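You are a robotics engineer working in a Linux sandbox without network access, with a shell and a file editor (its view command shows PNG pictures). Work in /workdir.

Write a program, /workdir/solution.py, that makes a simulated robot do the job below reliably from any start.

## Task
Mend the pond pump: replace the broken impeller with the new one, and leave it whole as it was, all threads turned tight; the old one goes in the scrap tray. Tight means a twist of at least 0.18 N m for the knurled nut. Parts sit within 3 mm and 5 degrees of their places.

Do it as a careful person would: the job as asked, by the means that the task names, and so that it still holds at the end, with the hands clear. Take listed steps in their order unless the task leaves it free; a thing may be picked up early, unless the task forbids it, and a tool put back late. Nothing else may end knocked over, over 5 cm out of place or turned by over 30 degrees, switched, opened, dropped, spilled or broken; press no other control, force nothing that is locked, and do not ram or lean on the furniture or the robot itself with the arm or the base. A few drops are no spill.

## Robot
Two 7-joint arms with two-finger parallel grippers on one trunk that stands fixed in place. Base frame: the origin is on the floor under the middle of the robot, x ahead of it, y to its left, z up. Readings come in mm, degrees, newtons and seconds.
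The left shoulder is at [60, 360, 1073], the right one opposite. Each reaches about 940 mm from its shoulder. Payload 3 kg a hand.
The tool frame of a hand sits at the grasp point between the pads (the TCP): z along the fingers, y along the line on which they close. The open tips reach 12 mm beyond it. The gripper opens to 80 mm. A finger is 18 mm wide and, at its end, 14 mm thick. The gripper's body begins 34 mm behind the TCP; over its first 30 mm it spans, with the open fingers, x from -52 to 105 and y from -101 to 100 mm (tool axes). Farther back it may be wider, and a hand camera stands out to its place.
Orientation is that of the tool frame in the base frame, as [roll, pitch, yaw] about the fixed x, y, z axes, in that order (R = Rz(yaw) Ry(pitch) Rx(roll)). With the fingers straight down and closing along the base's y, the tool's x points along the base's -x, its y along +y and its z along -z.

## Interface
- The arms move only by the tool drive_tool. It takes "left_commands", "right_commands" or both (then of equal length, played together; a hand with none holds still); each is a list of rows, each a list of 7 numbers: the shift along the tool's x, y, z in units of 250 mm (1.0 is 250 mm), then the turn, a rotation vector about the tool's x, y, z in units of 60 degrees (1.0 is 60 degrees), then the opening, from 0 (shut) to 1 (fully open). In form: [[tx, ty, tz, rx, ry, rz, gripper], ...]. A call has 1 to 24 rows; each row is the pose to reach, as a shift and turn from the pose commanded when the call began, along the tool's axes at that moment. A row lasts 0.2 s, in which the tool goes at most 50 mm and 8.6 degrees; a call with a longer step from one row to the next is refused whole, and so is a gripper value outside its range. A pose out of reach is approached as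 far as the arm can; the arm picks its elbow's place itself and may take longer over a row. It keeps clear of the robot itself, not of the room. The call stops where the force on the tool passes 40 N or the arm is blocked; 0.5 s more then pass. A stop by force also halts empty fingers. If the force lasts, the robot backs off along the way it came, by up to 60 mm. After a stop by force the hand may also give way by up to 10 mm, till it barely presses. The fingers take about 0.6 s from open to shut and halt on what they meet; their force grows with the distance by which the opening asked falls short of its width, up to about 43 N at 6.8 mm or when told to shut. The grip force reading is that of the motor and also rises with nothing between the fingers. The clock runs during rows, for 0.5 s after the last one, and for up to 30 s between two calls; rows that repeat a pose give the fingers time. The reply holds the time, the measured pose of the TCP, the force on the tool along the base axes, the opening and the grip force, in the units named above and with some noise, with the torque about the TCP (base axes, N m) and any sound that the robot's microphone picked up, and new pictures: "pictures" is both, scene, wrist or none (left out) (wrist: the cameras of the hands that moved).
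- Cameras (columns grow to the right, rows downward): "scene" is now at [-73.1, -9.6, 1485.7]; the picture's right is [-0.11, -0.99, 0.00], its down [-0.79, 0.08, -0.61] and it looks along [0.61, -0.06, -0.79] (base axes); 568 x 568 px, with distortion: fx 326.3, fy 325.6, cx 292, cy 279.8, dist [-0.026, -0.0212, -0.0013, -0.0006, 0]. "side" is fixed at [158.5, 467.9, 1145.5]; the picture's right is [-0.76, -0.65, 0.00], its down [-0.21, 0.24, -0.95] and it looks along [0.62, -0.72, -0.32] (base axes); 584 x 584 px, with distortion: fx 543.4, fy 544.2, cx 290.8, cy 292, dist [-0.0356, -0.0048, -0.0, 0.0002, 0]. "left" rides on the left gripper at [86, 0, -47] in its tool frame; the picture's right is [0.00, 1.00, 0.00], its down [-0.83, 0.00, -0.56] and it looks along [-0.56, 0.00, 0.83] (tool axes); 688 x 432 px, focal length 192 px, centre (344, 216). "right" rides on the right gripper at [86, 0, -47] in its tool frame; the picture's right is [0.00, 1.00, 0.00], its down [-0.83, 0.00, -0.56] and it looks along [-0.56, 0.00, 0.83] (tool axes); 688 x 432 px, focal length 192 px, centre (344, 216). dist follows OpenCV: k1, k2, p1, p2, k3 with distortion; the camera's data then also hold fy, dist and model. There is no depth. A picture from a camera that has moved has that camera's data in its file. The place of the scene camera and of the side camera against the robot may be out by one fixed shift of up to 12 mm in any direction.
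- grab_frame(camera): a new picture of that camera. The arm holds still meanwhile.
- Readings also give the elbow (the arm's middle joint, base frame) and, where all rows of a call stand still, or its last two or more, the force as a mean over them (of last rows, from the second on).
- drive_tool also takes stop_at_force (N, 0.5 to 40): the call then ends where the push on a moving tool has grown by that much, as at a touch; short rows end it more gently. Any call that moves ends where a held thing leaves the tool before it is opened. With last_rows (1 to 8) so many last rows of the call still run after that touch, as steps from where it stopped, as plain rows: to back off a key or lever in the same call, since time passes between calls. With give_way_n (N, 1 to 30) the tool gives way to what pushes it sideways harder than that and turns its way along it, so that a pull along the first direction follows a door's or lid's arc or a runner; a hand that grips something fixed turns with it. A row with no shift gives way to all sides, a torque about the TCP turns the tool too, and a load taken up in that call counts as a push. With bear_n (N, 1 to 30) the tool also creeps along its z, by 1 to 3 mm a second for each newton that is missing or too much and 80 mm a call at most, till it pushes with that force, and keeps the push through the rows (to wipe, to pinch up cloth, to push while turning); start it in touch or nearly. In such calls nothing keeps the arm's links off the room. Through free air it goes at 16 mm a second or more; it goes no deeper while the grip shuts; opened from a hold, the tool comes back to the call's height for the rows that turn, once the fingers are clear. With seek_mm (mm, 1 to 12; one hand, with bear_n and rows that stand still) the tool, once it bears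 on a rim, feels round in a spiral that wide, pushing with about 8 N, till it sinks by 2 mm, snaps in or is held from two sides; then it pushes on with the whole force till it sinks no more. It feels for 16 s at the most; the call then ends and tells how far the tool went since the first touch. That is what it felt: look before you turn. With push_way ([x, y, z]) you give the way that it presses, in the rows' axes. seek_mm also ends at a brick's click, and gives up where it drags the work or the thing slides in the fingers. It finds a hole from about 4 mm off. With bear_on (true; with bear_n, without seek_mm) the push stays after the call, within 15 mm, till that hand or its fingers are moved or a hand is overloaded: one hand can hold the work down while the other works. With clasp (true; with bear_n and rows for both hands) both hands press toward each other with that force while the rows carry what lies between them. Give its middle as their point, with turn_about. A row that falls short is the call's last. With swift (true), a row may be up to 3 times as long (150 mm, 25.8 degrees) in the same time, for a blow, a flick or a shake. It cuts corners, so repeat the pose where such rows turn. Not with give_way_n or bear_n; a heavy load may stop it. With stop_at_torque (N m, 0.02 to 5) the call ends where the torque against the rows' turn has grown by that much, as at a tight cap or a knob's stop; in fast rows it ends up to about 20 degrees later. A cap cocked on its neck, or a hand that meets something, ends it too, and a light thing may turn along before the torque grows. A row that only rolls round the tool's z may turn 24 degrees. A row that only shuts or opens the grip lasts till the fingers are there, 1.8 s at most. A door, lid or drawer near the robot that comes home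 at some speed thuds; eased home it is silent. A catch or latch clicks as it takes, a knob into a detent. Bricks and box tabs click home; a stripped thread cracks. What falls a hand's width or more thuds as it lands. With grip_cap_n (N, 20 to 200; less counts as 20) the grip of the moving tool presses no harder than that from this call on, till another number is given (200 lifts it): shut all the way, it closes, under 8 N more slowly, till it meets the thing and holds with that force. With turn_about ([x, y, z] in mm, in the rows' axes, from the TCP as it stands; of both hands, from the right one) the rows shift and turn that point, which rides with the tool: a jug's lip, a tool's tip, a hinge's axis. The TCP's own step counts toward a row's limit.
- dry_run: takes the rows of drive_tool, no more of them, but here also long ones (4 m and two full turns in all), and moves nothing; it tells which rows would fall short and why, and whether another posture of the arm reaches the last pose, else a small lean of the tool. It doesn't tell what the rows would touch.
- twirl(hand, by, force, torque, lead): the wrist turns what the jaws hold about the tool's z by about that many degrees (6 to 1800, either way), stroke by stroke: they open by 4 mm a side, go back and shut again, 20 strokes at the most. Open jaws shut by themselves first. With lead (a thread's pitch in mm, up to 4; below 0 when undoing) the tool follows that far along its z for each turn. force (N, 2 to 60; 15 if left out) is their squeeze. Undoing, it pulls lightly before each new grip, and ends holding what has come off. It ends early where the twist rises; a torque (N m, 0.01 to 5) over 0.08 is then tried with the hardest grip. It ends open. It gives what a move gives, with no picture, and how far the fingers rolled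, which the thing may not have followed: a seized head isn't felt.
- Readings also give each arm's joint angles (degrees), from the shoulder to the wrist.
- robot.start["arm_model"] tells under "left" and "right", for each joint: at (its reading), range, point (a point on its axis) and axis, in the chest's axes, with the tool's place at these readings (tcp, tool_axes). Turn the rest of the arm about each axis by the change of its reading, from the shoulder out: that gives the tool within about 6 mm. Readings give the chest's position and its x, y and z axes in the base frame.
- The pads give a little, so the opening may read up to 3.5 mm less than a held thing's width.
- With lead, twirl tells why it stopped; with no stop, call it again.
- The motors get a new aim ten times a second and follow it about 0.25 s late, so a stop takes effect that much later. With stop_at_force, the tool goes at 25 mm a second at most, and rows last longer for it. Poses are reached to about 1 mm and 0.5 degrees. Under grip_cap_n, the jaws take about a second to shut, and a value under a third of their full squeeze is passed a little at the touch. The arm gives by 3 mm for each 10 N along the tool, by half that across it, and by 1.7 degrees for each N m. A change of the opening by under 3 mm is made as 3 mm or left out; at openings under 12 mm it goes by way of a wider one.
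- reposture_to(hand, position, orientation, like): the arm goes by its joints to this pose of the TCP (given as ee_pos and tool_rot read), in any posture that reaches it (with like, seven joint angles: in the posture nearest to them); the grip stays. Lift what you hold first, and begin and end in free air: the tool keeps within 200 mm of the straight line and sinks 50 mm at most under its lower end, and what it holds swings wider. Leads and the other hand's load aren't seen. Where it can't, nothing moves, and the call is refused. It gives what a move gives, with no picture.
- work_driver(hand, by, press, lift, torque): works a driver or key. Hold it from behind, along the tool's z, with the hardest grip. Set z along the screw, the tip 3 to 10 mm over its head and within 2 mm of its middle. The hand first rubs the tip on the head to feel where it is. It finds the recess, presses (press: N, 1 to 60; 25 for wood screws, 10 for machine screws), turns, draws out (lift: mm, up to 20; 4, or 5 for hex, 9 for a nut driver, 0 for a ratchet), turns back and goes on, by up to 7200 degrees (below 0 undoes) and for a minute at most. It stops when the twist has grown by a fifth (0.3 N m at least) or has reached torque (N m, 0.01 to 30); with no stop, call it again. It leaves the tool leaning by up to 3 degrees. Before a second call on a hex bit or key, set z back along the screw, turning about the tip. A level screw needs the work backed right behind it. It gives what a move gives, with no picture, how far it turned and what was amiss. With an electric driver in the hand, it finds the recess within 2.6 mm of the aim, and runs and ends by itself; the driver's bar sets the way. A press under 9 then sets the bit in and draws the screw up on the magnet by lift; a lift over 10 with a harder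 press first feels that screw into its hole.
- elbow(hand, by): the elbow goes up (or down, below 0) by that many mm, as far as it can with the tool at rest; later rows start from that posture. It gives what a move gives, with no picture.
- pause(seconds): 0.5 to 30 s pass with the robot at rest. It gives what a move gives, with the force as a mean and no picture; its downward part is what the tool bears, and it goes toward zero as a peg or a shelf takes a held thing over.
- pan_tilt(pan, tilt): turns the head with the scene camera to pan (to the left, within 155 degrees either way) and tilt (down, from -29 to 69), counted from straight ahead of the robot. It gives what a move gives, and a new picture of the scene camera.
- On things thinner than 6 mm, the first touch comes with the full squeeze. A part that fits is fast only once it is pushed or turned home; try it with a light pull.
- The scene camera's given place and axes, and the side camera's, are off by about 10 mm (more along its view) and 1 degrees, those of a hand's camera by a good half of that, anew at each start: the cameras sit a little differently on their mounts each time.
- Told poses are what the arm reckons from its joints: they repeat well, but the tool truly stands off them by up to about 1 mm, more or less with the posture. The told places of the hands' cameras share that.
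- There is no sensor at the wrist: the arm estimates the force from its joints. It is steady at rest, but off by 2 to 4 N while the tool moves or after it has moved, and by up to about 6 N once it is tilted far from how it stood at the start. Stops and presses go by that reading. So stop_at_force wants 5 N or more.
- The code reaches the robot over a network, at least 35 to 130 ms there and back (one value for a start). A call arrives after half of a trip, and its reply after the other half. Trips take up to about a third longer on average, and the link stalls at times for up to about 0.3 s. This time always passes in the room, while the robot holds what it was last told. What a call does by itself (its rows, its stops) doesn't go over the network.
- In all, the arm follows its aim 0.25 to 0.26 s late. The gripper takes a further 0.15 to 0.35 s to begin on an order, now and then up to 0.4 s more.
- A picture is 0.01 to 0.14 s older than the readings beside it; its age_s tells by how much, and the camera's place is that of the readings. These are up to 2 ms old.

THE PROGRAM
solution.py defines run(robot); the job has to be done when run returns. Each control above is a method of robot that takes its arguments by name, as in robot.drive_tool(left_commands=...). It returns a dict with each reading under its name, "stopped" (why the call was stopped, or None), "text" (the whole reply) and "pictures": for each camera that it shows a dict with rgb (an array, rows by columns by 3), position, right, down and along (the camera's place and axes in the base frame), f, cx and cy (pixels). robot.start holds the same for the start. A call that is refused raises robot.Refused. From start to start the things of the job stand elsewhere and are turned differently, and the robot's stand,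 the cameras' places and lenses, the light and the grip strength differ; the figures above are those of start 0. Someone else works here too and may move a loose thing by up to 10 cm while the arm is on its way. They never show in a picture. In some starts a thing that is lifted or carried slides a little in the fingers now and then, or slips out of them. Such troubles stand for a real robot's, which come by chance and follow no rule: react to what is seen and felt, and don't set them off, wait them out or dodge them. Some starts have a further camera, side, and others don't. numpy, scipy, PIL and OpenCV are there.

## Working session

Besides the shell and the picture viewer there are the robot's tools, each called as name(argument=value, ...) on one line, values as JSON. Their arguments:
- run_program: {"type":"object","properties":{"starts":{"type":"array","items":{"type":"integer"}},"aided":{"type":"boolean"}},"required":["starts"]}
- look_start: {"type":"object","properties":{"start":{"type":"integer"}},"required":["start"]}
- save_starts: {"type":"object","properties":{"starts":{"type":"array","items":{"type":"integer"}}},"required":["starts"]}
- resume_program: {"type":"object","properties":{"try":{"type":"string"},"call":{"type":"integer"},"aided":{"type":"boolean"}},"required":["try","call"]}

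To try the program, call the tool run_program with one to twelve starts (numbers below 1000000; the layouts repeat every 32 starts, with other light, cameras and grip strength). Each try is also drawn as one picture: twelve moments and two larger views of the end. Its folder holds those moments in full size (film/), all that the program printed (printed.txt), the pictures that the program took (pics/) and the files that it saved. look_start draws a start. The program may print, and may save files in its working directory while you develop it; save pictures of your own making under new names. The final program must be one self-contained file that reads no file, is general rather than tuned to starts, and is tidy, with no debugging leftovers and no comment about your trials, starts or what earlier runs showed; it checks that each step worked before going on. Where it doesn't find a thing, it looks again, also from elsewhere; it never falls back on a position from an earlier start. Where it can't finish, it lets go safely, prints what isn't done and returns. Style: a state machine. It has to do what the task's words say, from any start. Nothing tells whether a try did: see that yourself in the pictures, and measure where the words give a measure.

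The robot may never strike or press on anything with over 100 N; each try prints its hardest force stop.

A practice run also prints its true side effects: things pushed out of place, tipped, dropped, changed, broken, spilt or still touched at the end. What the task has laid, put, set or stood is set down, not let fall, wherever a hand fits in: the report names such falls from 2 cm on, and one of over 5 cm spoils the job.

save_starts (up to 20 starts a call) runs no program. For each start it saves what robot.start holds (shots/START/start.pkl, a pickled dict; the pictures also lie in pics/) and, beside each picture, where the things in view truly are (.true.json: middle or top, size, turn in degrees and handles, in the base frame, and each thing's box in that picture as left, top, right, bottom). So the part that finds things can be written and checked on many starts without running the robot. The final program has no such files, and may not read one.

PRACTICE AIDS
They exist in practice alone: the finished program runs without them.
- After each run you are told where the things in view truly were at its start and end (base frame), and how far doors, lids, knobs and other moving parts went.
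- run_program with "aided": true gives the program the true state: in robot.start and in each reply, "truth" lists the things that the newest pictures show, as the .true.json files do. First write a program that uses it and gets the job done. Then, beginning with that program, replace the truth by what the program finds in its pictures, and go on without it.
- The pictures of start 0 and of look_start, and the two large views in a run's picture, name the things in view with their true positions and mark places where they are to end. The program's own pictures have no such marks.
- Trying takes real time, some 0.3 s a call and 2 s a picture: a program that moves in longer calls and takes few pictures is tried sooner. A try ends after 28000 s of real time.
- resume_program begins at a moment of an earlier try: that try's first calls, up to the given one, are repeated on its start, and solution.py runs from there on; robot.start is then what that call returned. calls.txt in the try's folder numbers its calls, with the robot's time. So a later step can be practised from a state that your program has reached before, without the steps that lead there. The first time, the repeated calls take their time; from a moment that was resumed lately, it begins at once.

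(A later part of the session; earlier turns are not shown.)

```bash
cd /workdir && cat src/c_job.py | head -560
```

```text
# ---------------------------------------------------------------- planning

@dataclass
class Move:
    """One way to take a part from where it is to another place."""
    cost: float
    arm: Arm = None
    grip: np.ndarray = None     # the hand's pose for taking it
    opening: float = None
    rough: bool = False         # a lying part is pinched anyhow, just to shift it
    leave: np.ndarray = None    # the hand's pose for leaving it
    stance: np.ndarray = None   # the part's stance then

    def __lt__(self, other):
        return self.cost < other.cost


def hand_points(poses, opening):
    """Points on the gripper's fingers, body, camera and wrist at each pose."""
    half, across = opening / 2, np.linspace(-101, 101, 13)
    finger = [(half, FINGER_TIP), (half + 14, FINGER_TIP), (half + 16, -4), (half + 28, -21)]
    fingers = [(x, side * y, z) for x in (-9, 9) for side in (-1, 1) for y, z in finger]
    body = [*product((-22, 0, 22), across, [-34]), *product((-32, 32), across[::2], (-70, -105))]
    outline = [(-52, -82), (-52, -40), (52, -70), (72, -52), (93, -43), (106, -60)]
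    fittings = [(x, y, z) for y in (-17, 17) for x, z in outline]
    wrist = product((-55, 55), (-45, 0, 45), (-150, -200, -290))
    return poses[:, None, :3] + np.array([*fingers, *body, *fittings, *wrist]) @ tool_axes(poses).inv().as_matrix()


class Scene:
    """What stands where, and the choice of places and grips among it."""

    def __init__(self, arms):
        self.arms = arms
        self.cage = Part('strainer cage', CAGE, CAGE_LOOK)
        self.cover = Part('pump cover', COVER, COVER_LOOK)
        self.nuts = [Part('knurled nut', NUT, NUT_LOOK) for _ in range(3)]
        self.old = Part('broken impeller', IMPELLER, OLD_LOOK)
        self.new = Part('new impeller', IMPELLER, NEW_LOOK, 'lost')
        self.parts = [self.cage, self.cover, *self.nuts, self.old, self.new]
        self.table = self.tray = None
        self.pump = self.home = self.bench = None   # where the pump is, belongs and is worked on
        self.stud_turn, self.home_turn = 0.0, None
        self.fitter = None                          # the arm that works on the pump
        self.bumps = []                             # places on the table that proved unfit
        self.bad_poses = []                         # poses of the hand that did not work

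    def nearer_arm(self, xy):
        return min(self.arms, key=lambda arm: norm(xy - arm.shoulder[:2]))

    def seat_of(self, part):
        """A part's stance in the whole pump."""
        xy = self.pump
        if part.shape is NUT:
            xy = xy + STUD_CIRCLE * heading(self.stud_turn + 120 * self.nuts.index(part))
        return joined(xy, part.shape.seat, self.stud_turn, 0)

    def move_pump(self, xy):
        self.pump = xy
        for part in self.parts:
            if part.where == 'pump':
                part.stance = raised(self.seat_of(part), part.stance[2] - part.shape.seat)

    def pump_look(self):
        """The figure that the pump shows from above, and the height of its underside."""
        for part in (self.cage, self.cover):
            if part.where == 'pump':
                return part.figure, part.stance[2]
        return HOUSING_LOOK, TABLE

    def pump_track(self):
        return np.vstack([self.pump, np.linspace(self.home, self.bench, 4)])

    def in_the_way(self, part):
        """Whether a part lies against the pump, in its path, on the tray or on the place kept for the cover."""
        needed = [(xy, 95) for xy in self.pump_track()]
        if part is not self.old:
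            needed.append((self.tray, 50))
        if part is not self.cover and self.cover.spot is not None:
            needed.append((self.cover.spot, COVER.radius + 8))
        return any(norm(xy - part.xy) < radius + part.shape.radius for xy, radius in needed)

    def shun(self, xy):
        self.bumps.append((*xy, 15, CLUTTER))

    def things(self, but=None, planned=False):
        """What stands on the table (or is planned to), as upright cylinders.

        Each is x, y, radius, top, and whether it is solid or only has something somewhere in it.
        """
        solid = [(*self.seat_of(nut)[:2], 4, STUD_TOP) for nut in self.nuts]
        vague = self.bumps + ([] if self.tray is None else [(*self.tray, 80, CLUTTER)])
        for xy in self.pump_track() if planned else [self.pump]:
            solid += [(*xy, 70, DECK - 7), (*xy, 65, DECK + 25 * planned)]
            vague += [(*xy, 100, DECK - 15)]
        for part in self.parts:
            if part is not but and part.where in ('pump', 'table', 'tray'):
                solid += part.bulk(part.stance)
            if part is not but and planned and part.spot is not None:
                in_passing = part.shape is IMPELLER   # it needs its place, but only for a moment
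                solid += part.bulk(joined(part.spot, TABLE - part.shape.height * in_passing, 0, 0))
        return np.vstack([joined(solid, 1), joined(vague, 0)])

    def odds(self, part, points, floor, eye):
        """How likely the middle of a lost part that rests on some level is to be seen at points.

        It does not float, it is not in or behind a known thing, and it is likeliest where the table was bare.
        """
        things, xy, z = self.things(), points[..., :2], points[..., 2]
        below = norm(xy[..., None, :] - things[:, :2]) < things[:, 2] + part.shape.height
        support = np.where(below, things[:, 3], TABLE).max(-1, initial=CLUTTER)
        possible = (self.table.at(self.table.inland, xy) > 0) & (floor < support + 12)
        for twin in self.parts:
            if twin.figure is part.figure and twin.where != 'lost':
                possible = possible & (norm(xy - twin.xy) > 16)
        for share in np.linspace(0, 0.6, 16):
            at = (points + share * (eye - points))[..., None, :]
            depth = np.minimum(things[:, 2] - norm(at[..., :2] - things[:, :2]), things[:, 3] - at[..., 2])
            possible = possible & (depth * things[:, 4] < 4.5).all(-1)
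        return possible * np.where((self.table.at(self.table.room, xy) > 8) & (z < TABLE + part.shape.height), 1.15, 1)

    def effort(self, arm, poses, opening, things):
        """How awkward each pose of the open hand is; infinite if the hand cannot get there."""
        low, high = arm.yaw_range(poses[:, :2])
        wound, lean = abs(poses[:, 3] - (low + high) / 2), abs(poses[:, 4])
        effort = lean * (0.8 + lean / 200) + 0.15 * np.maximum(wound - 90, 0)
        for bad in self.bad_poses:
            effort += np.maximum(120 - norm((poses - bad) * (1, 1, 0, 2, 3)), 0)
        points = hand_points(poses, opening)
        possible = arm.reaches(poses) & (wound <= (high - low) / 2) & (points[..., 2].min(1) > TABLE + 0.5)
        abreast = joined(poses[:, None, :1], points[..., 1])   # a wall may stand beside the table
        overhang = -self.table.at(self.table.inland, abreast).min(1)
        effort += 8 * np.maximum(overhang - 45, 0)
        possible &= overhang < 85
        effort[~possible] = np.inf
        points = points[possible]
        beside = norm(points[..., None, :2] - things[:, :2]) - things[:, 2]
        gaps = np.maximum(beside, 2 * (points[..., None, 2] - things[:, 3])).min(1)
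        from_clutter = np.maximum(self.table.at(self.table.room, points[..., :2]), 2 * (points[..., 2] - CLUTTER))
        effort[possible] += 3 * np.clip(18 - joined(gaps, from_clutter.min(1)), 0, 30).sum(1)
        effort[possible] += np.where((gaps * things[:, 4] < -1.5).any(1), np.inf, 0)
        return effort

    def grips(self, part, stance, leans, rough=False):
        """The poses that take a part at a stance; unless rough, the fingers close across its axis."""
        shape, (turn, tilt) = part.handle if stance[4] else part.shape, stance[3:]
        aligned = tilt % 180 and not rough
        spacing = 180 if aligned else 30 if part is self.cover else 15
        attitudes = np.array(list(product(turn % spacing + np.arange(-360, 360, spacing), leans)))
        point = stance[:3] + (shape.height / 2 if rough else shape.hold if tilt else shape.grip) * axis_of(stance)
        poses = np.vstack([joined(point + aside * joined(heading(attitudes[:, 0] + 90), 0), *attitudes.T)
                           for aside in {shape.aside, -shape.aside}])
        lowest = stance[2] - part.figure.rest_height(tilt) + tip_depth(poses[:, 4]) + 1
        if aligned:
            return drawn_back(poses, np.maximum(lowest - point[2], 0)[:, None] / axis_of(poses)[:, 2:])
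        poses = drawn_back(poses, 9 * rough)   # a rough grip is with the very tips
        poses[:, 2] = lowest if rough and tilt < 110 else np.maximum(point[2], lowest)
        return poses

    def plan(self, arm, part, goal, may_lean=True, loyalty=6):
        """The handiest move of a part to a stance, or to as upright a stance there as can be had.

        `loyalty` is the cost of turning the hand from how it stands.
        """
        shape, tilt, best = part.handle, part.stance[4], Move(np.inf)
        leans = np.arange(-48, 61, 4) if tilt or may_lean else [0]
        for rough in (False, True) if tilt and shape.span and goal[2] == TABLE else (False,):
            grips, opening = self.grips(part, part.stance, leans, rough), shape.span if rough else shape.opening
            swing = norm(grips[:, 3:] - arm.aim[3:])
            costs = self.effort(arm, grips, opening, self.things(part)) + 0.03 * swing + loyalty * (swing > 5)
            costs += 350 * part.failed_grips.count(rough)
            if rough:
                costs += 100 + shape.trouble(tilt) + 0.3 * abs(wrap(grips[:, 3] - part.stance[3], 180))
            elif opening < 2 * (shape.radius - shape.aside):   # the fingers cannot come past its body
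                costs[axis_of(grips) @ axis_of(part.stance) < -0.25] = np.inf
            for k in np.argsort(costs):
                if costs[k] < best.cost:
                    move = Move(costs[k], arm, grips[k], opening, rough)
                    best = min(best, self.plan_leave(part, move, goal, best.cost))
        return best

    def plan_leave(self, part, move, goal, limit=np.inf):
        """Complete a move, whose grip is chosen, in the handiest way that costs less than a limit."""
        shape, grip, (turn, tilt) = part.shape, move.grip, part.stance[3:]
        as_it_was = wrap(goal[3] - turn) if part is self.cage and goal[2] == CAGE.seat else 0
        spins, tilts = as_it_was + np.arange(-180, 181, 30), {*np.arange(0, max(tilt - 40, 1), 4), tilt}
        if part is self.cover and goal[2] == DECK:
            spins = wrap(goal[3] - turn, 120) + (np.zeros(1) if part.where == 'pump' else np.arange(-240, 241, 120))
        if move.rough or part is self.old:
            tilts = {tilt}
        if part.handle.aside:   # from any other tilt it would tumble away
            tilts = {88, CAGE_ASKEW}
        spin, left = np.array(list(product(spins, tilts))).T
        side = np.sign(grip[4] - 10 if tilt == 180 else cos_sin(grip[3] - turn)[0])
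        stances = joined(goal[:2], goal[2] + part.figure.rest_height(left),
                         spin + np.where(left < tilt, grip[3] + 90 * (1 - side), turn), left)
        stances[:, :2] -= part.shape.height / 2 * axis_of(stances)[:, :2]
        leaves = joined(np.zeros(3), grip[3] + spin, grip[4] - side * (tilt - left))
        foot = tool_axes(grip).inv().apply(part.stance[:3] - grip[:3])
        leaves[:, :3] = stances[:, :3] - tool_axes(leaves).apply(foot)
        costs = move.cost + (0.15 if shape.span else 0.4) * abs(spin - as_it_was)
        costs += shape.trouble(left) * (not move.rough)
        costs[(costs >= limit) | (leaves[:, 4] < -48) | (leaves[:, 4] > 60)] = np.inf
        worthy = costs < np.inf
        if worthy.any():
            costs[worthy] += self.effort(move.arm, leaves[worthy], move.opening, self.things(part))
        lying = (costs < limit) & (left > shape.tipping[0]) & (goal[2] == TABLE)
        if lying.any():   # it will have to be taken again
            taker = self.nearer_arm(self.tray) if part is self.old else self.fitter
            again = joined(goal[:2], TABLE + 17, taker.unwound(goal[:2], stances[lying, 3]), 36)
            costs[lying] += np.minimum(self.effort(taker, again, shape.opening, self.things(part)), 200)
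        k = costs.argmin()
        return replace(move, cost=costs[k], leave=leaves[k], stance=stances[k])

    def free_spots(self, part, also=None, toward=None, away=None):
        """Yield a part's stance at clear places in the fitter's reach, the best first. The last is kept for it.

        With `also`, that arm has to reach them too, on the part's way from or to `toward`.
        With `away`, they leave room for the hand round that place.
        """
        def effort_at(other, xy):
            poses = self.grips(other, joined(xy, TABLE, 0, 0), [0])
            return self.effort(self.fitter, poses, other.shape.opening, self.things(other, planned=True)).min()

        shape, table = part.shape, self.table
        spots = table.GRID[::2, ::2][table.room[::2, ::2] > max(shape.radius, 30)]
        poses = joined(spots, TABLE + shape.grip, 0, 0)
        things = self.things(part, planned=True)
        room = (norm(spots[:, None] - things[:, :2]) - things[:, 2]).min(1) - shape.radius
        bare, inland = table.at(table.room, spots), table.at(table.inland, spots)
        cost = norm(spots - (self.bench if part.spot is None else part.spot))
        wanted = 120 if part.stance[4] else 40   # setting a part upright takes more room
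        cost += 3 * np.maximum(wanted - room, 0) + 3 * np.maximum(wanted - bare, 0)
        cost += 12 * np.maximum(shape.radius + 12 - bare, 0)
        cost += 1.5 * np.maximum(130 - inland, 0) + 1.5 * np.maximum(60 - self.fitter.slack(poses), 0)
        if also:
            cost += 4 * np.maximum(20 - also.slack(poses), 0)
        if toward is not None:
            cost += 0.3 * norm(spots - toward)
        usable = (room > 12) & (inland > 35) & (self.fitter.slack(poses) > 10)
        if away is not None:
            usable &= norm(spots - away) > 150 + shape.radius
        others = [(p, p.xy if p.spot is None else p.spot) for p in self.parts
                  if p is not part and (p.where == 'table' or p.spot is not None)]
        part.spot = None
        others = [(p, xy, effort_at(p, xy)) for p, xy in others]
        for bearable, k in product((15, 90, 300), np.argsort(cost)):
            part.spot = spots[k]
            if usable[k] and all(effort_at(p, xy) <= max(before, bearable) + 1
                                 for p, xy, before in [(part, part.spot, 0)] + others if norm(xy - part.spot) < 220):
                usable &= norm(spots - part.spot) > 60
                yield joined(part.spot, TABLE, 0, 0)
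        part.spot = None

    def free_spot(self, part, also=None, toward=None):
        stance = next(self.free_spots(part, also, toward), None)
        if stance is None:
            raise Setback(f'there is no free place for the {part.name}')
        return stance

    def plan_places(self):
        """Choose where the pump is worked on and where its parts wait."""
        fitter = self.fitter
        outward = heading(fitter.outward(self.pump))
        farthest_nut = joined(self.pump + STUD_CIRCLE * outward, NUT.seat + NUT.grip, 0, 0)
        short = 20 - fitter.slack(farthest_nut)
        self.bench = self.pump - (short if short > 8 else 0) * outward
        for part in self.parts:
            part.spot = None
        self.free_spot(self.cover)
        for part, far_end in ((self.old, self.tray), (self.new, self.new.xy)):
            if fitter.slack(joined(far_end, TABLE + IMPELLER.grip, 0, 0)) < 0:
                self.free_spot(part, self.nearer_arm(far_end), far_end)
        for part in (*self.nuts, self.cage):
            self.free_spot(part)

    def safe_levels(self, poses, opening, load=None, load_foot=None):
        """For each pose of the hand, the least height at which it and its load clear everything."""
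        points, things = hand_points(poses, opening), self.things()
        margins = np.full(points.shape[1], 16.0)
        if load:
            underside = poses[:, :3] + tool_axes(poses).apply(load_foot) - (load.stance[2] - load.floor + 4) * UP
            points = np.concatenate([points, underside[:, None]], 1)
            margins = np.r_[margins, 10 + load.shape.radius]
        near = norm(points[..., None, :2] - things[:, :2]) - things[:, 2] < margins[:, None]
        tops = np.where(near, things[:, 3], TABLE).max(-1)
        if self.table:
            unknown = (self.table.at(self.table.room, points[..., :2]) < margins - 8)
            tops = np.maximum(tops, CLUTTER * unknown)
        return poses[:, 2] + (tops + 10 - points[..., 2]).max(-1)


# ---------------------------------------------------------------- looking and handling

class Worker(Scene):
    """The skills that the job is made of."""

    SURE = 0.49    # the least score at which a figure counts as seen
    LIKELY = 0.3   # a score that is worth a closer look

    def __init__(self, robot):
        super().__init__([Arm(robot, 'left'), Arm(robot, 'right')])
        self.robot = robot
        self.arm = None                # the arm now at work; the other rests
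        self.held = self.move = None   # the part in the hand, and the move that it is on
        self.held_foot = np.zeros(3)   # the middle of the held part's underside, in tool axes
        self.early_touch = 0.0         # how much too early it touched down at the last try

    # ---- getting about

    def use(self, arm):
        if arm is not self.arm:
            self.rest()
            self.arm = arm
            arm.unwind(arm.ready)
        elif arm.contorted:
            self.travel(arm.ready)
            arm.unwind(arm.ready)
        if arm.mount is None and arm is not self.fitter:
            self.calibrate(doubt=1)

    def rest(self):
        if self.arm:
            self.travel(self.arm.ready)
            self.arm.unwind(self.arm.resting)
            self.arm = None

    def travel(self, goal, picture=False):
        """Rise, cross over and sink to a pose, at the end by feel where it is tight.

        A load is kept as low as it can be.
        """
        def levels_along(poses):
            return self.safe_levels(poses, max(arm.opening, arm.gap), self.held, self.held_foot)

        arm = self.arm
        shortfall = levels_along(goal[None])[0] - goal[2]
        tight = shortfall > 3
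        above = raised(goal, shortfall * tight)
        stations = [arm.aim, above]
        if norm(np.delete(goal - arm.aim, 2)) > 9:
            steps = len(line(arm.aim, raised(goal, arm.aim[2] - goal[2]), 25))
            track = np.linspace(arm.aim, goal, steps + 1)
            spun = np.minimum(abs(track[:, 3] - arm.aim[3]), abs(track[:, 3] - goal[3]))
            track[:, 4] *= np.clip(1.5 - spun / 30, 0, 1)   # a leaning hand would swing wide in a long spin
            track = arm.drawn_in(track)
            levels = levels_along(track)
            if self.held:
                levels = ndimage.maximum_filter1d(levels, 3) + (25 if np.ptp(track[:, 4]) > 2 else 0)
                track[:, 2] = np.minimum(np.maximum.accumulate(levels), np.maximum.accumulate(levels[::-1])[::-1])
                stations[1:1] = track
            else:
                stations[1:1] = self.empty_way(goal, max(levels.max() + 8, TABLE + 105))
        path = [arm.drawn_in(row) for a, b in zip(stations, stations[1:]) for row in line(a, b)]
        if tight:
            stopped = arm.play(path + [above]) or arm.creep(goal) or arm.play([goal] * 2, picture)
        else:
            stopped = arm.play(path + [goal] * (1 + picture), picture)
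        self.check_hold()
        if stopped or norm(arm.pose - goal) > 8:
            arm.take_stock()
            self.bad_poses.append(goal)
            raise Setback(f'the {arm.side} hand did not get through')

    def empty_way(self, goal, level):
        """Stations for the empty hand, which spins fastest upright and on the spot."""
        arm = self.arm
        first, last = (raised(pose, max(level - pose[2], 0)) for pose in (arm.aim, goal))
        if abs(goal[3] - first[3]) < 50:
            return [first, last]
        lows, highs = zip(arm.yaw_range(first[:2]), arm.yaw_range(goal[:2]))
        place = joined(arm.nearest_to(first[:2], first[2] + abs(first[4])), first[2] + abs(first[4]))
        yaw = np.clip(goal[3], max(lows) - 8, min(highs) + 8)
        return [first, joined(place, first[3], 0), joined(place, yaw, 0), last]

    # ---- looking

    def look(self, pose):
        arm = self.arm
        self.travel(pose, picture=True)
        arm.reckon()
        view = View(arm.reply['pictures'][arm.side], arm.mount)
        if self.table and arm.mount is not None:
            self.table.add(view)
        return view

    def look_round(self, xy, z, turns=(0,)):
        """Views from over a place, or from as near as the arm gets, with the hand turned in some ways."""
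        arm = self.arm
        arm.opening = 80.0
        xy = arm.nearest_to(self.table.ashore(xy) if self.table else xy, z)
        poses = joined(xy, z, np.sort(arm.outward(xy) + arm.sign * np.array(turns)), 0)
        poses[:, 2] = max(z, *self.safe_levels(poses, arm.opening) + 6)
        return [self.look(pose) for pose in (poses if arm.aim[3] < poses[:, 3].mean() else poses[::-1])]

    def calibrate(self, doubt):
        """Learn how the hand camera sits on its mount, by looking at the pump from all round."""
        arm, (figure, z) = self.arm, self.pump_look()
        station = arm.nearest_to(self.pump, DECK + 180)
        height = DECK + 112 + 0.35 * norm(station - self.pump)
        aside = 60 * heading(arm.outward(station) + 90)
        sightings = []
        for xy, rise, turns in ((station + aside, 50, [0]), (station - aside, 50, [0]), (station, 0, ALL_ROUND)):
            for view in self.look_round(xy, height + rise, turns):
                found = figure.find_roughly(view, self.pump, 65, z)
                if found and found[0][0] > self.SURE:
                    sightings.append((view, found[0][1]))
        if len(sightings) < 3:
            raise Setback('the pump is not to be seen')
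        arm.mount, stance = find_mount(figure, sightings, joined(self.pump, z, 0, 0), doubt)
        self.move_pump(stance[:2])

    def look_at_pump(self, turns=(0,)):
        """Measure the pump's middle and the bearing of its studs afresh."""
        self.use(self.fitter)
        figure, z = self.pump_look()
        close = DECK + (110 if figure is CAGE_LOOK else 75)
        for rise in (0, 0, 100, 0, 200, 0, 0):
            views = self.look_round(self.pump, close + rise, (0,) if rise else turns)
            found = figure.confirm(views[-1], joined(self.pump, z, 0, 0), 40 + 1.5 * rise)
            if not found or found[0][0] < self.SURE:
                continue
            middle = figure.refine(views, found[0][1], (1, 1, 0, 0, 0))[:2]
            settled = not rise and norm(middle - self.pump) < 15
            if settled and figure is not CAGE_LOOK:
                features = [(NUT_LOOK, nut.stance[2]) if nut.where == 'pump' else (STUD_LOOK, NUT.seat)
                            for nut in self.nuts]
                self.stud_turn += wrap(find_turn(views, middle, features)[0] - self.stud_turn, 120)
            self.move_pump(middle)
            if settled:
                return
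        raise Setback('the pump is not to be seen')

    def measure_pump(self):
        self.look_at_pump(ALL_ROUND)

    def look_at_tray(self):
        for height in (190, 300):
            tray = self.table.find_tray(self.look_round(self.tray, TABLE + height)[0])
            if tray is not None:
                self.tray = tray
                return
        raise Setback('the tray is not to be seen')

    def sight(self, part, view):
        """Confirm a part near its known stance, and take its exact place from the view."""
        if part.where == 'pump' and part.shape is IMPELLER:
            found = HOUSING_LOOK.confirm(view, joined(self.pump, TABLE, 0, 0), 20)
        else:
            found = part.figure.confirm(view, part.stance, 20)
        found = [stance for score, stance in found
                 if score > min(self.LIKELY + 0.02 * norm(stance[:2] - part.stance[:2]), self.SURE)]
        if not found:
            self.bad_poses.append(self.arm.aim)
            expected = part.xy
            if part.where == 'pump':
                self.look_at_pump()
            if norm(part.xy - expected) < 5:
                part.where = 'lost'
            raise Setback(f'the {part.name} is not where it was')
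        stance = found[0]
        if part is self.cover and part.where != 'pump' and not stance[4]:
            stance[3] = find_turn([view], stance[:2], [(HOLE_LOOK, stance[2] + 6)] * 3)[0]
        elif not stance[4] % 180:
            stance[3] = part.stance[3]
        part.stance = joined(stance[:2], part.stance[2], *stance[3:])
        if part.where == 'pump' and part.shape is not NUT:
            self.move_pump(part.xy)

    def scan(self, part, xy, z, within, turns):
        """Look round from over a place. Returns the stances that the part might have near it, with their scores."""
        there = joined(xy, DECK, 0, 0)
        self.use(max(self.arms, key=lambda arm: min(arm.slack(there), 0) + 110 * (arm is self.arm)))
        views = self.look_round(xy, z - 0.4 * min(self.arm.slack(there), 0), turns)
        floors = {TABLE, DECK, part.shape.seat} | ({CHAMBER} if part.shape is IMPELLER else set())
        return part.figure.hunt(views, xy, within, floors, partial(self.odds, part))

    def examine(self, part, stance):
        """Look closely from all round at what may be a lost part. Returns whether it is that."""
        top = max(cylinder[3] for cylinder in part.bulk(stance))
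        found = self.scan(part, part.figure.middle(stance)[:2], top + 65, 60, ALL_ROUND)
        if found and found[0][0] > self.SURE:
            self.note_stance(part, found[0][1])
        return part.where != 'lost'

    def locate(self, part):
        """Search for a lost part, ever wider round its last place."""
        things, examined = self.things(), []
        ground = things[norm(things[:, :2] - part.xy) < things[:, 2] + 70, 3].max(initial=TABLE)
        ring = [part.xy + distance * heading(angle) for distance in (200, 400) for angle in (90, 270, 180, 0)]
        places = [(part.xy, min(ground + part.shape.height, TABLE + 125) + 75, 180), (part.xy, TABLE + 240, 400)]
        places += [(xy, TABLE + 200, 300) for xy in ring if self.table.at(self.table.inland, xy) > 100]
        for place in places:
            for score, stance in self.scan(part, *place, (-50, 50))[:4]:
                xy = part.figure.middle(stance)[:2]
                if score > self.LIKELY and all(norm(xy - other) > 25 for other in examined):
                    examined.append(xy)
                    if self.examine(part, stance):
                        return
        for other in (self.cage, self.cover):   # it may lie where something else is wrongly thought to be
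            if other.where == 'table':
                other.where = 'lost'
        self.look_at_pump()
        raise Setback(f'the {part.name} is not to be found')

    def note_stance(self, part, stance):
        """Take a found part as seated, in the tray or loose, by its stance."""
        part.moved_to(stance)
        part.where, part.spot = 'table', None
        seat = self.seat_of(part)
        if not part.stance[4] and norm(part.xy - seat[:2]) < 4 and abs(stance[2] - seat[2] - 2) < 7:
            part.where = 'pump'
            part.stance = raised(seat, np.clip(stance[2] - seat[2], 0, THREAD))
        elif part is self.old and norm(part.xy - self.tray) < 55 and part.floor < TABLE + 10:
            part.where = 'tray'
        elif abs(part.floor - TABLE) < 2.5:
            part.stance[2] += TABLE - part.floor

    # ---- handling

    def check_hold(self):
        part, arm = self.held, self.arm
        if part and (arm.gap < 0.45 * part.handle.width or 'left the' in (arm.reply['stopped'] or '')):
            turn = part.stance[3] + arm.pose[3] - self.move.grip[3]
            self.held, part.where, part.stance = None, 'lost', joined(arm.pose[:2], TABLE, turn, 0)
            raise Setback(f'the {part.name} slipped out of the fingers')

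    def note_failed_grip(self, part, pose, rough):
        self.bad_poses.append(pose)
        if part.stance[4]:
            part.failed_grips += (rough,)
        if part.where == 'table':
            part.where = 'lost'

    def reach_round(self, part, choose_move):
        """Bring the open fingers round a part, by sight. Returns the move that this begins."""
        arm, move = self.arm, choose_move()
        for loyalty in (20, 60, 150, 300, 600):
            arm.opening = move.opening
            self.sight(part, self.look(drawn_back(move.grip, 45)))
            move = choose_move(loyalty=loyalty)
            if norm(drawn_back(move.grip, 45) - arm.aim) < 9 and move.opening == arm.opening:
                break
        else:
            raise Setback(f'the {part.name} does not keep still')
        arm.go(drawn_back(move.grip, 32), step=8, wait=1)
        if arm.creep(move.grip) and norm(arm.pose - move.grip) > 3:
            self.note_failed_grip(part, move.grip, move.rough)
            raise Setback(f'the hand met something beside the {part.name}')
        return move

    def shut_on(self, part, squeeze, rough=False):
        arm, width = self.arm, part.handle.width
        arm.jaws(0.0, squeeze)
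        empty = arm.gap < 0.45 * width
        if empty or not rough and abs(arm.gap - width) > 3:
            self.note_failed_grip(part, arm.aim, rough)
            if empty:
```

```bash
cd /workdir && sed -n 560,1100p src/c_job.py
```

```text
            if empty:
                part.where = 'lost'
            raise Setback(f'the fingers missed the {part.name}')

    def plan_move(self, part, goal, **options):
        move = self.plan(self.arm, part, goal, **options)
        if move.cost == np.inf:
            raise Setback(f'the {part.name} is out of reach')
        return move

    def lift(self, part, move):
        """Take up the gripped part, making sure that the pump does not come along."""
        arm, seated, centred = self.arm, part.where == 'pump', not (move.rough or part.handle.aside)
        self.held_foot = arm.axes.inv().apply(part.stance[:3] - arm.pose[:3]) * (1, not centred, 1)
        self.held, self.move, self.early_touch, part.where = part, move, 0.0, 'hand'
        if seated:
            first = min(part.shape.lead_in, 20)
            arm.rise(first, step=8, wait=1)
            self.check_hold()
            if arm.push < -12:
                arm.rise(-first, step=4)
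                self.let_go('pump', part.stance)
                raise Setback(f'the {part.name} sticks')
            arm.rise(part.shape.lead_in - first, step=14)
            self.check_hold()

    def pick(self, part, goal, may_lean=True):
        """Take a part in a grip that suits its goal. Returns the move."""
        move = self.reach_round(part, partial(self.plan_move, part, goal, may_lean=may_lean))
        gently = move.rough or part.shape is NUT and not part.stance[4]
        self.shut_on(part, SOFT_GRIP if gently else HARD_GRIP, move.rough)
        self.lift(part, move)
        return move

    def bring_over(self, move, height):
        """Carry the held part to over its goal. Returns the TCP's height for leaving it there."""
        place = move.stance[:3] - tool_axes(move.leave).apply(self.held_foot)
        self.travel(raised(joined(place, *move.leave[3:]), height))
        return place[2]

    def let_go(self, where, stance):
        arm, part = self.arm, self.held
        self.held, part.where, part.stance, part.spot, part.failed_grips = None, where, stance, None, ()
        arm.jaws(self.move.opening)
        arm.go(drawn_back(arm.aim, 32), step=12)

    def put(self, move):
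        """Set the held part down on the table or in the tray.

        If it touches as early at two places, it has only slid in the fingers. A tilted part may touch
        late, as it swivels in them.
        """
        over = self.arm.feel_down(self.bring_over(move, 18), 3)
        self.check_hold()
        if over > 11 and abs(over - self.early_touch) > 2 or over < -5 and not move.stance[4]:
            self.early_touch = over
            self.shun(move.stance[:2])
            raise Setback(f'the place for the {self.held.name} is not level')
        self.let_go('lost' if move.stance[4] else 'table', move.stance)

    def set_aside(self, part, away=None):
        """Bring a part to a free place in the fitter's reach, as upright as one move can make it.

        If no hand can get at it, its nearest neighbour is moved away instead.
        """
        choices = [(self.plan(arm, part, goal).cost + 20 * (arm is not self.fitter) + 6 * rank, arm, goal)
                   for arm in self.arms for rank, goal in zip(range(10), self.free_spots(part, arm, away=away))]
        cost, arm, goal = min(choices, key=lambda choice: choice[0], default=(np.inf, None, None))
        if cost == np.inf:
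            gaps = {p: norm(p.xy - part.xy) - p.shape.radius
                    for p in self.parts if p.where == 'table' and p is not part}
            if away is not None or min(gaps.values(), default=np.inf) > 120:
                part.where = 'lost'
                raise Setback(f'the {part.name} is out of reach')
            self.set_aside(min(gaps, key=gaps.get), away=part.xy)
            return
        part.spot = goal[:2]
        self.use(arm)
        self.put(self.pick(part, goal))
        part.where = 'lost'
        if not self.examine(part, part.stance):
            self.locate(part)

    def install(self, part):
        """Bring a part from the table into its seat, feeling for the seat if it catches."""
        may_lean = part is self.cage
        for bearable in range(100, 700, 100):
            if not part.stance[4] and self.plan(self.fitter, part, self.seat_of(part), may_lean).cost < bearable:
                break
            self.set_aside(part)
        else:
            raise Setback(f'the {part.name} cannot be set upright within reach')
        self.measure_pump()
        arm, rest = self.arm, THREAD if part.shape is NUT else 0
        move = self.pick(part, raised(self.seat_of(part), rest), may_lean)
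        z = self.bring_over(move, part.shape.lead_in - rest + 12)
        error = (arm.pose - arm.aim) * (1, 1, 0, 0, 0)
        arm.go(raised(arm.aim - 0.4 * error, -8), step=4)
        caught = min((part.shape.lead_in - rest) / 2, 10)
        if arm.feel_down(z, caught) > caught:
            self.check_hold()
            arm.play([arm.aim] * 3, bear_n=6, seek_mm=4)
            arm.take_stock()
            if arm.feel_down(z, caught) > caught and not arm.rise(12, step=4, stop_at_force=10):
                raise Setback(f'the {part.name} does not go into its seat')
        self.check_hold()
        if arm.pose[2] < z - 4:
            raise Setback(f'the {part.name} missed its seat')
        self.let_go('pump', move.stance)

    def feel_top(self, part):
        """Feel with shut fingers how far a fitted part stands proud of its seat."""
        arm = self.arm
        if norm(arm.aim[:2] - part.xy) > 30 or arm.aim[2] > part.stance[2] + part.shape.grip + 40:
            self.travel(drawn_back(self.plan_move(part, part.stance).grip, 32))
        z = part.shape.seat + part.shape.height + tip_depth(arm.aim[4])
        arm.jaws(0.0)
        arm.go(joined(part.xy, z + 12, *arm.aim[3:]))
        return arm.feel_down(z, 1.5)

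    def check_seat(self, part):
        proud = self.feel_top(part)
        self.arm.rise(15)
        if abs(proud) > 2.5:
            part.where, part.stance = 'table', raised(self.seat_of(part), proud)
            raise Setback(f'the {part.name} is not down in its seat')
        part.stance = self.seat_of(part)

    def drag_pump(self, xy, turn):
        """Slide the closed pump by the cover's tube, taking part of its weight."""
        arm, cover = self.arm, self.cover
        spin = np.clip(turn - self.stud_turn, -15, 15)
        self.reach_round(cover, partial(self.plan_move, cover, joined(xy, DECK, self.stud_turn + spin, 0)))
        self.shut_on(cover, HARD_GRIP)
        arm.rise(7, step=4)
        give = 2 * heading(bearing(xy - self.pump))   # of the arm, under the drag
        arm.go(arm.aim + joined(xy - self.pump + give, 0, spin, 0), step=6, wait=2)
        arm.rise(-7, step=3, wait=1)
        arm.jaws(COVER.opening)
        arm.go(drawn_back(arm.aim, 40), step=12)
        self.move_pump(xy)
        self.look_at_pump()
        if norm(self.pump - xy) > 12:
            raise Setback('the pump did not follow the hand')

    def stroke(self, nut, start, end, squeeze):
        """Take a new grip on a nut at one yaw, and turn it to another along its thread."""
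        arm = self.arm
        if arm.opening == 0:
            arm.jaws(NUT.opening)
        arm.go(joined(arm.aim[:3], start, 0))
        self.shut_on(nut, squeeze)
        rise = max((end - start) / 360, NUT.seat - nut.stance[2])
        stopped = arm.go(arm.aim + (0, 0, rise, end - start, 0))
        if stopped:
            raise Setback('the fingers lost their hold on a nut')
        nut.stance[2] += rise

    def reach_round_nut(self, nut, yaw):
        def from_above(**_):
            return Move(0, self.arm, joined(nut.xy, nut.stance[2] + NUT.grip, yaw, 0), NUT.opening)

        self.reach_round(nut, from_above)

    def unscrew(self, nut, last_yaw):
        """Turn a nut off its thread, and end holding it at the given yaw."""
        arm = self.arm
        low, high = arm.yaw_range(nut.xy)
        self.reach_round_nut(nut, low)
        for _ in range(20):
            if nut.stance[2] + (last_yaw - low) / 360 < NUT.seat + THREAD + 0.2:
                self.stroke(nut, low, high, HARD_GRIP)
                continue
            self.stroke(nut, low, last_yaw, SOFT_GRIP)
            z = arm.pose[2]
            arm.rise(3.5, wait=1)
            if arm.pose[2] > z + 2:
                nut.stance[2] += arm.pose[2] - z
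                return
            arm.rise(-4.5)
            nut.stance[2] -= 1
        raise Setback('a nut does not come off')

    def final_twist(self, nut, yaw):
        """Turn a nut on in small steps with the hardest grip. Returns the twist that it stood, in N m."""
        def twist_after_step():
            arm.go(arm.aim - (0, 0, 0, 5, 0))
            return arm.twist

        arm = self.arm
        arm.jaws(NUT.opening)
        arm.go(joined(arm.aim[:3], yaw, 0))
        idle = np.mean([twist_after_step() for _ in range(6)])
        self.shut_on(nut, HARD_GRIP)
        twists = []
        while len(twists) < 14 and (len(twists) < 3 or min(twists[-3:]) < 0.3):
            twists.append(twist_after_step() - idle)
        return np.mean(sorted(twists)[-3:])

    def screw_down(self, nut):
        arm = self.arm
        low, high = arm.yaw_range(nut.xy)
        self.reach_round_nut(nut, high)
        while nut.stance[2] > NUT.seat + 0.05:
            self.stroke(nut, high, max(low, high - 360 * (nut.stance[2] - NUT.seat)), SOFT_GRIP)
        for _ in range(4):
            tight = self.final_twist(nut, low + 200) > 0.23
            if tight:
                break
            self.stroke(nut, high, low, SOFT_GRIP)
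        arm.jaws(NUT.opening)
        arm.rise(24, step=12)
        proud = self.feel_top(nut)
        arm.rise(15)
        if not tight or abs(proud) > 1.7:
            nut.stance[2] = NUT.seat + max(proud, 0)
            nut.where = 'table' if proud > THREAD - 1.5 else 'pump'
            raise Setback('a nut is not tight yet')

    def free_hand(self):
        """Set down what is held, open the fingers and draw them back."""
        arm, part = self.arm, self.held
        if part:
            move = self.plan_leave(part, replace(self.move, cost=0), self.free_spot(part, arm))
            if move.cost == np.inf:
                raise Setback(f'the {part.name} cannot be set down')
            self.put(move)
        elif arm and arm.aim[2] < TABLE + 170:
            arm.jaws(max(arm.opening, min(arm.gap + 8, 80.0)))
            arm.go(drawn_back(arm.aim, 35), step=15)


# ---------------------------------------------------------------- the job

class State(Enum):
    SURVEY = 'find the pump, the new impeller and the tray'
    CAGE_OFF = 'take the cage off'
    PUMP_NEAR = 'draw the pump within reach'
    NUTS_OFF = 'undo the nuts'
    COVER_OFF = 'take the cover off'
    OLD_OUT = 'put the broken impeller in the tray'
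    NEW_IN = 'seat the new impeller'
    COVER_ON = 'seat the cover'
    NUTS_ON = 'turn the nuts tight'
    PUMP_BACK = 'slide the pump back to its place'
    CAGE_ON = 'press the cage on'
    DONE = 'nothing'


class Job(Worker):
    """The state machine. Each state has the method of its name, which returns the next state."""

    TRIES = 8

    def __init__(self, robot):
        super().__init__(robot)
        self.tight = []

    def run(self):
        state, setbacks = State.SURVEY, 0
        while state is not State.DONE and setbacks < self.TRIES:
            try:
                if setbacks:
                    self.free_hand()
                if state is not State.SURVEY:
                    self.tidy_up()
                state, setbacks = getattr(self, state.name.lower())(), 0
            except (Setback, self.robot.Refused) as setback:
                setbacks += 1
                print(f'Trying to {state.value}: {setback}.')
        self.withdraw()
        undone = list(State)[list(State).index(state):-1]
        print('Not done: ' + '; '.join(s.value for s in undone) if undone else 'The pump is mended.')

    def tidy_up(self):
        """Find what has gone astray, and clear away what lies in the way."""
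        for part in self.parts:
            if part.where == 'lost':
                self.locate(part)
            if part.where == 'table' and self.in_the_way(part):
                self.set_aside(part)

    def withdraw(self):
        try:
            if self.held:
                self.arm.feel_down(TABLE + self.held.shape.grip, 3)
                self.let_go('lost', self.held.stance)
            elif self.arm and self.arm.opening == 0 and self.arm.gap > 5:
                self.free_hand()
            self.rest()
        except (Setback, self.robot.Refused) as setback:
            print(f'Withdrawing: {setback}.')

    def survey(self):
        self.rest()
        views = {}
        for arm in sorted(self.arms, key=lambda arm: -arm.sign * arm.aim[1]):
            arm.unwind(arm.ahead(383, 7, TABLE + 370, lean=-18))
            arm.play([arm.aim] * 2, picture=True)
            views[arm] = View(arm.reply['pictures'][arm.side], arm.mount)
        self.find_pump(views)
        self.calibrate(doubt=20)
        self.home = self.bench = self.pump
        view = views[self.fitter]
        view.remount(self.fitter.mount)
        self.table = TableMap(view, self.pump)
        views = [view, *views.values(), *self.look_round(self.pump, TABLE + 300)]
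        self.tray = next((xy for xy in map(self.table.find_tray, views) if xy is not None), None)
        if self.tray is None:
            raise Setback('the tray is not to be seen')
        self.new.where = 'lost'
        found = best_first(entry for view in views[1:] for entry in NEW_LOOK.find(
            view, self.pump, 600, [TABLE], NEW_LOOK.rests, partial(self.odds, self.new)))
        self.new.moved_to(found[0][1] if found else self.cage.stance)
        self.locate(self.new)
        self.plan_places()
        return State.CAGE_OFF

    def find_pump(self, views):
        """Look more closely at what seemed to be the cage from afar, till it is found."""
        found = [entry for view in views.values() for entry in CAGE_LOOK.find_roughly(view, (0, 0), 1050, CAGE.seat)]
        for _, stance in best_first(found):
            self.rest()
            self.move_pump(stance[:2])
            self.fitter = self.nearer_arm(self.pump)
            for arm in self.arms:
                if arm is not self.fitter:
                    arm.unwind(arm.resting)
            self.use(self.fitter)
            closer = CAGE_LOOK.find_roughly(self.look_round(self.pump, TABLE + 270)[0], self.pump, 200, CAGE.seat)
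            if closer and closer[0][0] > 0.6:
                self.move_pump(closer[0][1][:2])
                return
        raise Setback('the pump is not to be seen')

    def cage_off(self):
        if self.cage.where == 'pump':
            self.use(self.fitter)
            self.put(self.pick(self.cage, self.free_spot(self.cage)))
        return State.PUMP_NEAR

    def pump_near(self):
        self.look_at_pump()
        if self.home_turn is None:
            self.home_turn = self.stud_turn
            self.cage.stance[3] += self.home_turn
        if min(self.fitter.slack(raised(nut.stance, NUT.grip)) for nut in self.nuts) < 10:
            self.drag_pump(self.bench, self.stud_turn)
        return State.NUTS_OFF

    def nuts_off(self):
        for nut in self.nuts:
            if nut.where == 'pump':
                self.look_at_pump()
                move = self.plan_move(nut, self.free_spot(nut), may_lean=False)
                self.unscrew(nut, move.grip[3])
                self.lift(nut, move)
                self.put(move)
                return State.NUTS_OFF
        return State.COVER_OFF

    def cover_off(self):
        if self.cover.where == 'pump':
            self.use(self.fitter)
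            self.put(self.pick(self.cover, self.free_spot(self.cover), may_lean=False))
        return State.OLD_OUT

    def old_out(self):
        def in_tray():
            return joined(self.tray, TABLE + 4, 0, 0)

        old, seated = self.old, self.old.where == 'pump'
        if old.where == 'tray':
            return State.NEW_IN
        move = min((self.plan(arm, old, in_tray(), not seated) for arm in ([self.fitter] if seated else self.arms)),
                   key=lambda move: move.cost)
        if move.arm and not old.failed_grips:
            self.use(move.arm)
            self.look_at_tray()
            self.put(self.pick(old, in_tray(), not seated))
            self.look_at_tray()
            if norm(old.xy - self.tray) < 35:
                old.where = 'tray'
        elif seated or self.plan(self.fitter, old, joined(old.xy, old.floor, 0, 0)).arm:
            self.use(self.fitter)
            self.put(self.pick(old, self.free_spot(old, self.nearer_arm(self.tray), self.tray), not seated))
            if not any(self.plan(arm, old, in_tray()).arm for arm in self.arms):
                self.shun(old.xy)
                raise Setback('the tray is out of reach from there')
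        else:
            self.set_aside(old)
        return State.OLD_OUT

    def new_in(self):
        if self.new.where != 'pump':
            self.install(self.new)
        self.check_seat(self.new)
        return State.COVER_ON

    def cover_on(self):
        if self.cover.where != 'pump':
            self.install(self.cover)
        self.check_seat(self.cover)
        return State.NUTS_ON

    def nuts_on(self):
        for nut in self.nuts:
            if nut not in self.tight:
                if nut.where != 'pump':
                    self.install(nut)
                self.screw_down(nut)
                self.tight.append(nut)
                return State.NUTS_ON
        return State.PUMP_BACK

    def pump_back(self):
        self.look_at_pump()
        for _ in range(4):
            if norm(self.pump - self.home) > 2.5 or abs(self.stud_turn - self.home_turn) > 4:
                self.drag_pump(self.home, self.home_turn)
        return State.CAGE_ON

    def cage_on(self):
        if self.cage.where != 'pump':
            self.install(self.cage)
        arm, snapped = self.arm, False
        proud = self.feel_top(self.cage)
        touch = arm.aim
        for depth in (8, 3, 3, 3, 3) if 0 < proud < 8 else ():
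            arm.rise(-depth, step=2, wait=2)
            snapped = arm.heard('snap')
            if snapped or arm.push > 31:
                break
        arm.go(raised(touch, 12), step=8)
        proud = self.feel_top(self.cage)
        arm.rise(15)
        if abs(proud) > (3 if snapped else 1.2):
            self.cage.where = 'table'
            raise Setback('the cage did not snap on')
        return State.DONE


def run(robot):
    Job(robot).run()
```

```bash
cd /workdir && ls runs/044_start5018/pics | grep png | head -80 | tr '\n' ' '; cat mont.py; sed -n 120,200p runs/044_start5018/calls.txt | tr '\n' ';'
```

```text
000_left.png 000_right.png 000_scene.png 000_side.png 002_left.png 004_right.png 009_left.png 010_left.png 012_left.png 013_left.png 015_left.png 016_left.png 018_left.png 020_left.png 021_left.png 023_left.png 025_left.png 026_left.png 028_left.png 037_left.png 039_left.png 040_left.png 042_left.png 043_left.png 044_left.png 046_left.png 047_left.png 048_left.png 050_left.png 051_left.png 053_left.png 054_left.png 055_left.png 057_left.png 058_left.png 059_left.png 061_left.png 062_left.png 063_left.png 065_left.png 066_left.png 068_left.png 069_left.png 070_left.png 072_left.png 073_left.png 075_left.png 076_left.png 077_left.png 079_left.png 080_left.png 082_left.png 083_left.png 084_left.png 085_left.png 086_left.png 088_left.png 089_left.png 090_left.png 091_left.png 092_left.png 093_left.png 094_left.png 096_left.png 097_left.png 100_left.png 101_left.png 102_left.png 104_left.png 105_left.png 106_left.png 108_left.png 109_left.png 110_left.png 111_left.png 112_left.png 114_left.png 115_left.png 116_left.png 117_left.png import sys,cv2,numpy as np
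# mont.py out cols scale files...   (file may be path:x0,y0,x1,y1)
out,cols,sc=sys.argv[1],int(sys.argv[2]),float(sys.argv[3]); ims=[]
for f in sys.argv[4:]:
    box=None
    if ':' in f: f,box=f.split(':'); box=list(map(int,box.split(',')))
    im=cv2.imread(f)
    if box: im=im[box[1]:box[3],box[0]:box[2]]
    im=cv2.resize(im,None,fx=sc,fy=sc,interpolation=cv2.INTER_CUBIC if sc>1 else cv2.INTER_AREA)
    cv2.putText(im,f.split('/')[-1][:-4],(3,14),0,0.5,(0,255,255),1); ims.append(im)
H=max(i.shape[0] for i in ims);W=max(i.shape[1] for i in ims)
rows=(len(ims)+cols-1)//cols
g=np.zeros((rows*H,cols*W,3),np.uint8)
for k,i in enumerate(ims): g[k//cols*H:k//cols*H+i.shape[0],k%cols*W:k%cols*W+i.shape[1]]=i
cv2.imwrite(out,g)
120 984.1 s drive_tool;121 985.5 s drive_tool;122 987.5 s drive_tool;123 988.8 s drive_tool;124 993.4 s drive_tool;125 996.2 s drive_tool;126 997.3 s drive_tool;127 1000.6 s drive_tool;128 1002.0 s drive_tool;129 1003.2 s drive_tool;130 1006.5 s drive_tool;131 1008.9 s drive_tool;132 1011.2 s drive_tool;133 1045.5 s drive_tool;134 1047.2 s drive_tool;135 1050.7 s drive_tool;136 1052.1 s drive_tool;137 1054.3 s drive_tool;138 1055.5 s drive_tool;139 1058.6 s drive_tool;140 1059.8 s drive_tool;141 1062.8 s drive_tool;142 1064.1 s drive_tool;143 1067.3 s drive_tool;144 1069.5 s drive_tool;145 1072.5 s drive_tool;146 1073.6 s drive_tool;147 1076.6 s drive_tool;148 1078.3 s drive_tool;149 1081.3 s drive_tool;150 1082.7 s drive_tool;151 1085.8 s drive_tool;152 1087.3 s drive_tool;153 1090.3 s drive_tool;154 1091.4 s drive_tool;155 1094.4 s drive_tool;156 1095.9 s drive_tool;157 1098.9 s drive_tool;158 1100.1 s drive_tool;159 1103.2 s drive_tool;160 1104.7 s drive_tool;161 1107.7 s drive_tool;162 1109.0 s drive_tool;163 1112.0 s drive_tool;164 1113.7 s drive_tool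;165 1116.7 s drive_tool;166 1117.9 s drive_tool;167 1121.0 s drive_tool;168 1122.5 s drive_tool;169 1125.5 s drive_tool;170 1127.0 s drive_tool;171 1128.4 s drive_tool;172 1129.4 s drive_tool;173 1130.7 s drive_tool;174 1133.3 s drive_tool;175 1136.5 s drive_tool;176 1138.0 s drive_tool;177 1139.2 s drive_tool;178 1142.5 s drive_tool;179 1146.0 s drive_tool;180 1147.4 s drive_tool;181 1149.5 s drive_tool;182 1150.7 s drive_tool;183 1153.8 s drive_tool;184 1155.0 s drive_tool;185 1158.1 s drive_tool;186 1159.3 s drive_tool;187 1162.4 s drive_tool;188 1163.6 s drive_tool;189 1166.6 s drive_tool;190 1167.9 s drive_tool;191 1170.9 s drive_tool;192 1172.1 s drive_tool;193 1175.2 s drive_tool;194 1176.4 s drive_tool;195 1179.4 s drive_tool;196 1180.7 s drive_tool;197 1183.7 s drive_tool;198 1184.7 s drive_tool;199 1187.8 s drive_tool;200 1189.5 s drive_tool;
```

```bash
cd /workdir && P=runs/044_start5018/pics; python3 mont.py /tmp/m1.png 3 0.75 $P/028_left.png $P/037_left.png $P/039_left.png $P/040_left.png $P/042_left.png $P/043_left.png $P/044_left.png $P/046_left.png $P/047_left.png $P/048_left.png $P/050_left.png $P/051_left.png; ls $P | grep png | sed -n 80,140p | tr '\n' ' '
```

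```text
117_left.png 118_left.png 120_left.png 121_left.png 122_left.png 123_left.png 125_left.png 126_left.png 127_left.png 129_left.png 130_left.png 131_left.png 132_left.png 133_left.png 134_left.png 135_left.png 136_left.png 138_left.png 139_left.png 140_left.png 141_left.png 142_left.png 143_left.png 146_left.png 147_left.png 148_left.png 150_left.png 151_left.png 154_left.png 165_left.png 166_left.png 167_left.png 168_left.png 169_left.png 170_left.png 215_left.png 216_left.png 261_left.png 262_left.png 302_left.png 312_left.png 330_right.png 331_right.png 332_right.png 333_right.png 334_right.png 335_right.png 336_right.png 346_right.png 350_left.png 351_left.png 352_left.png 353_left.png 368_left.png 369_left.png 370_left.png 371_left.png 384_left.png 385_left.png 386_left.png 387_left.png 
```

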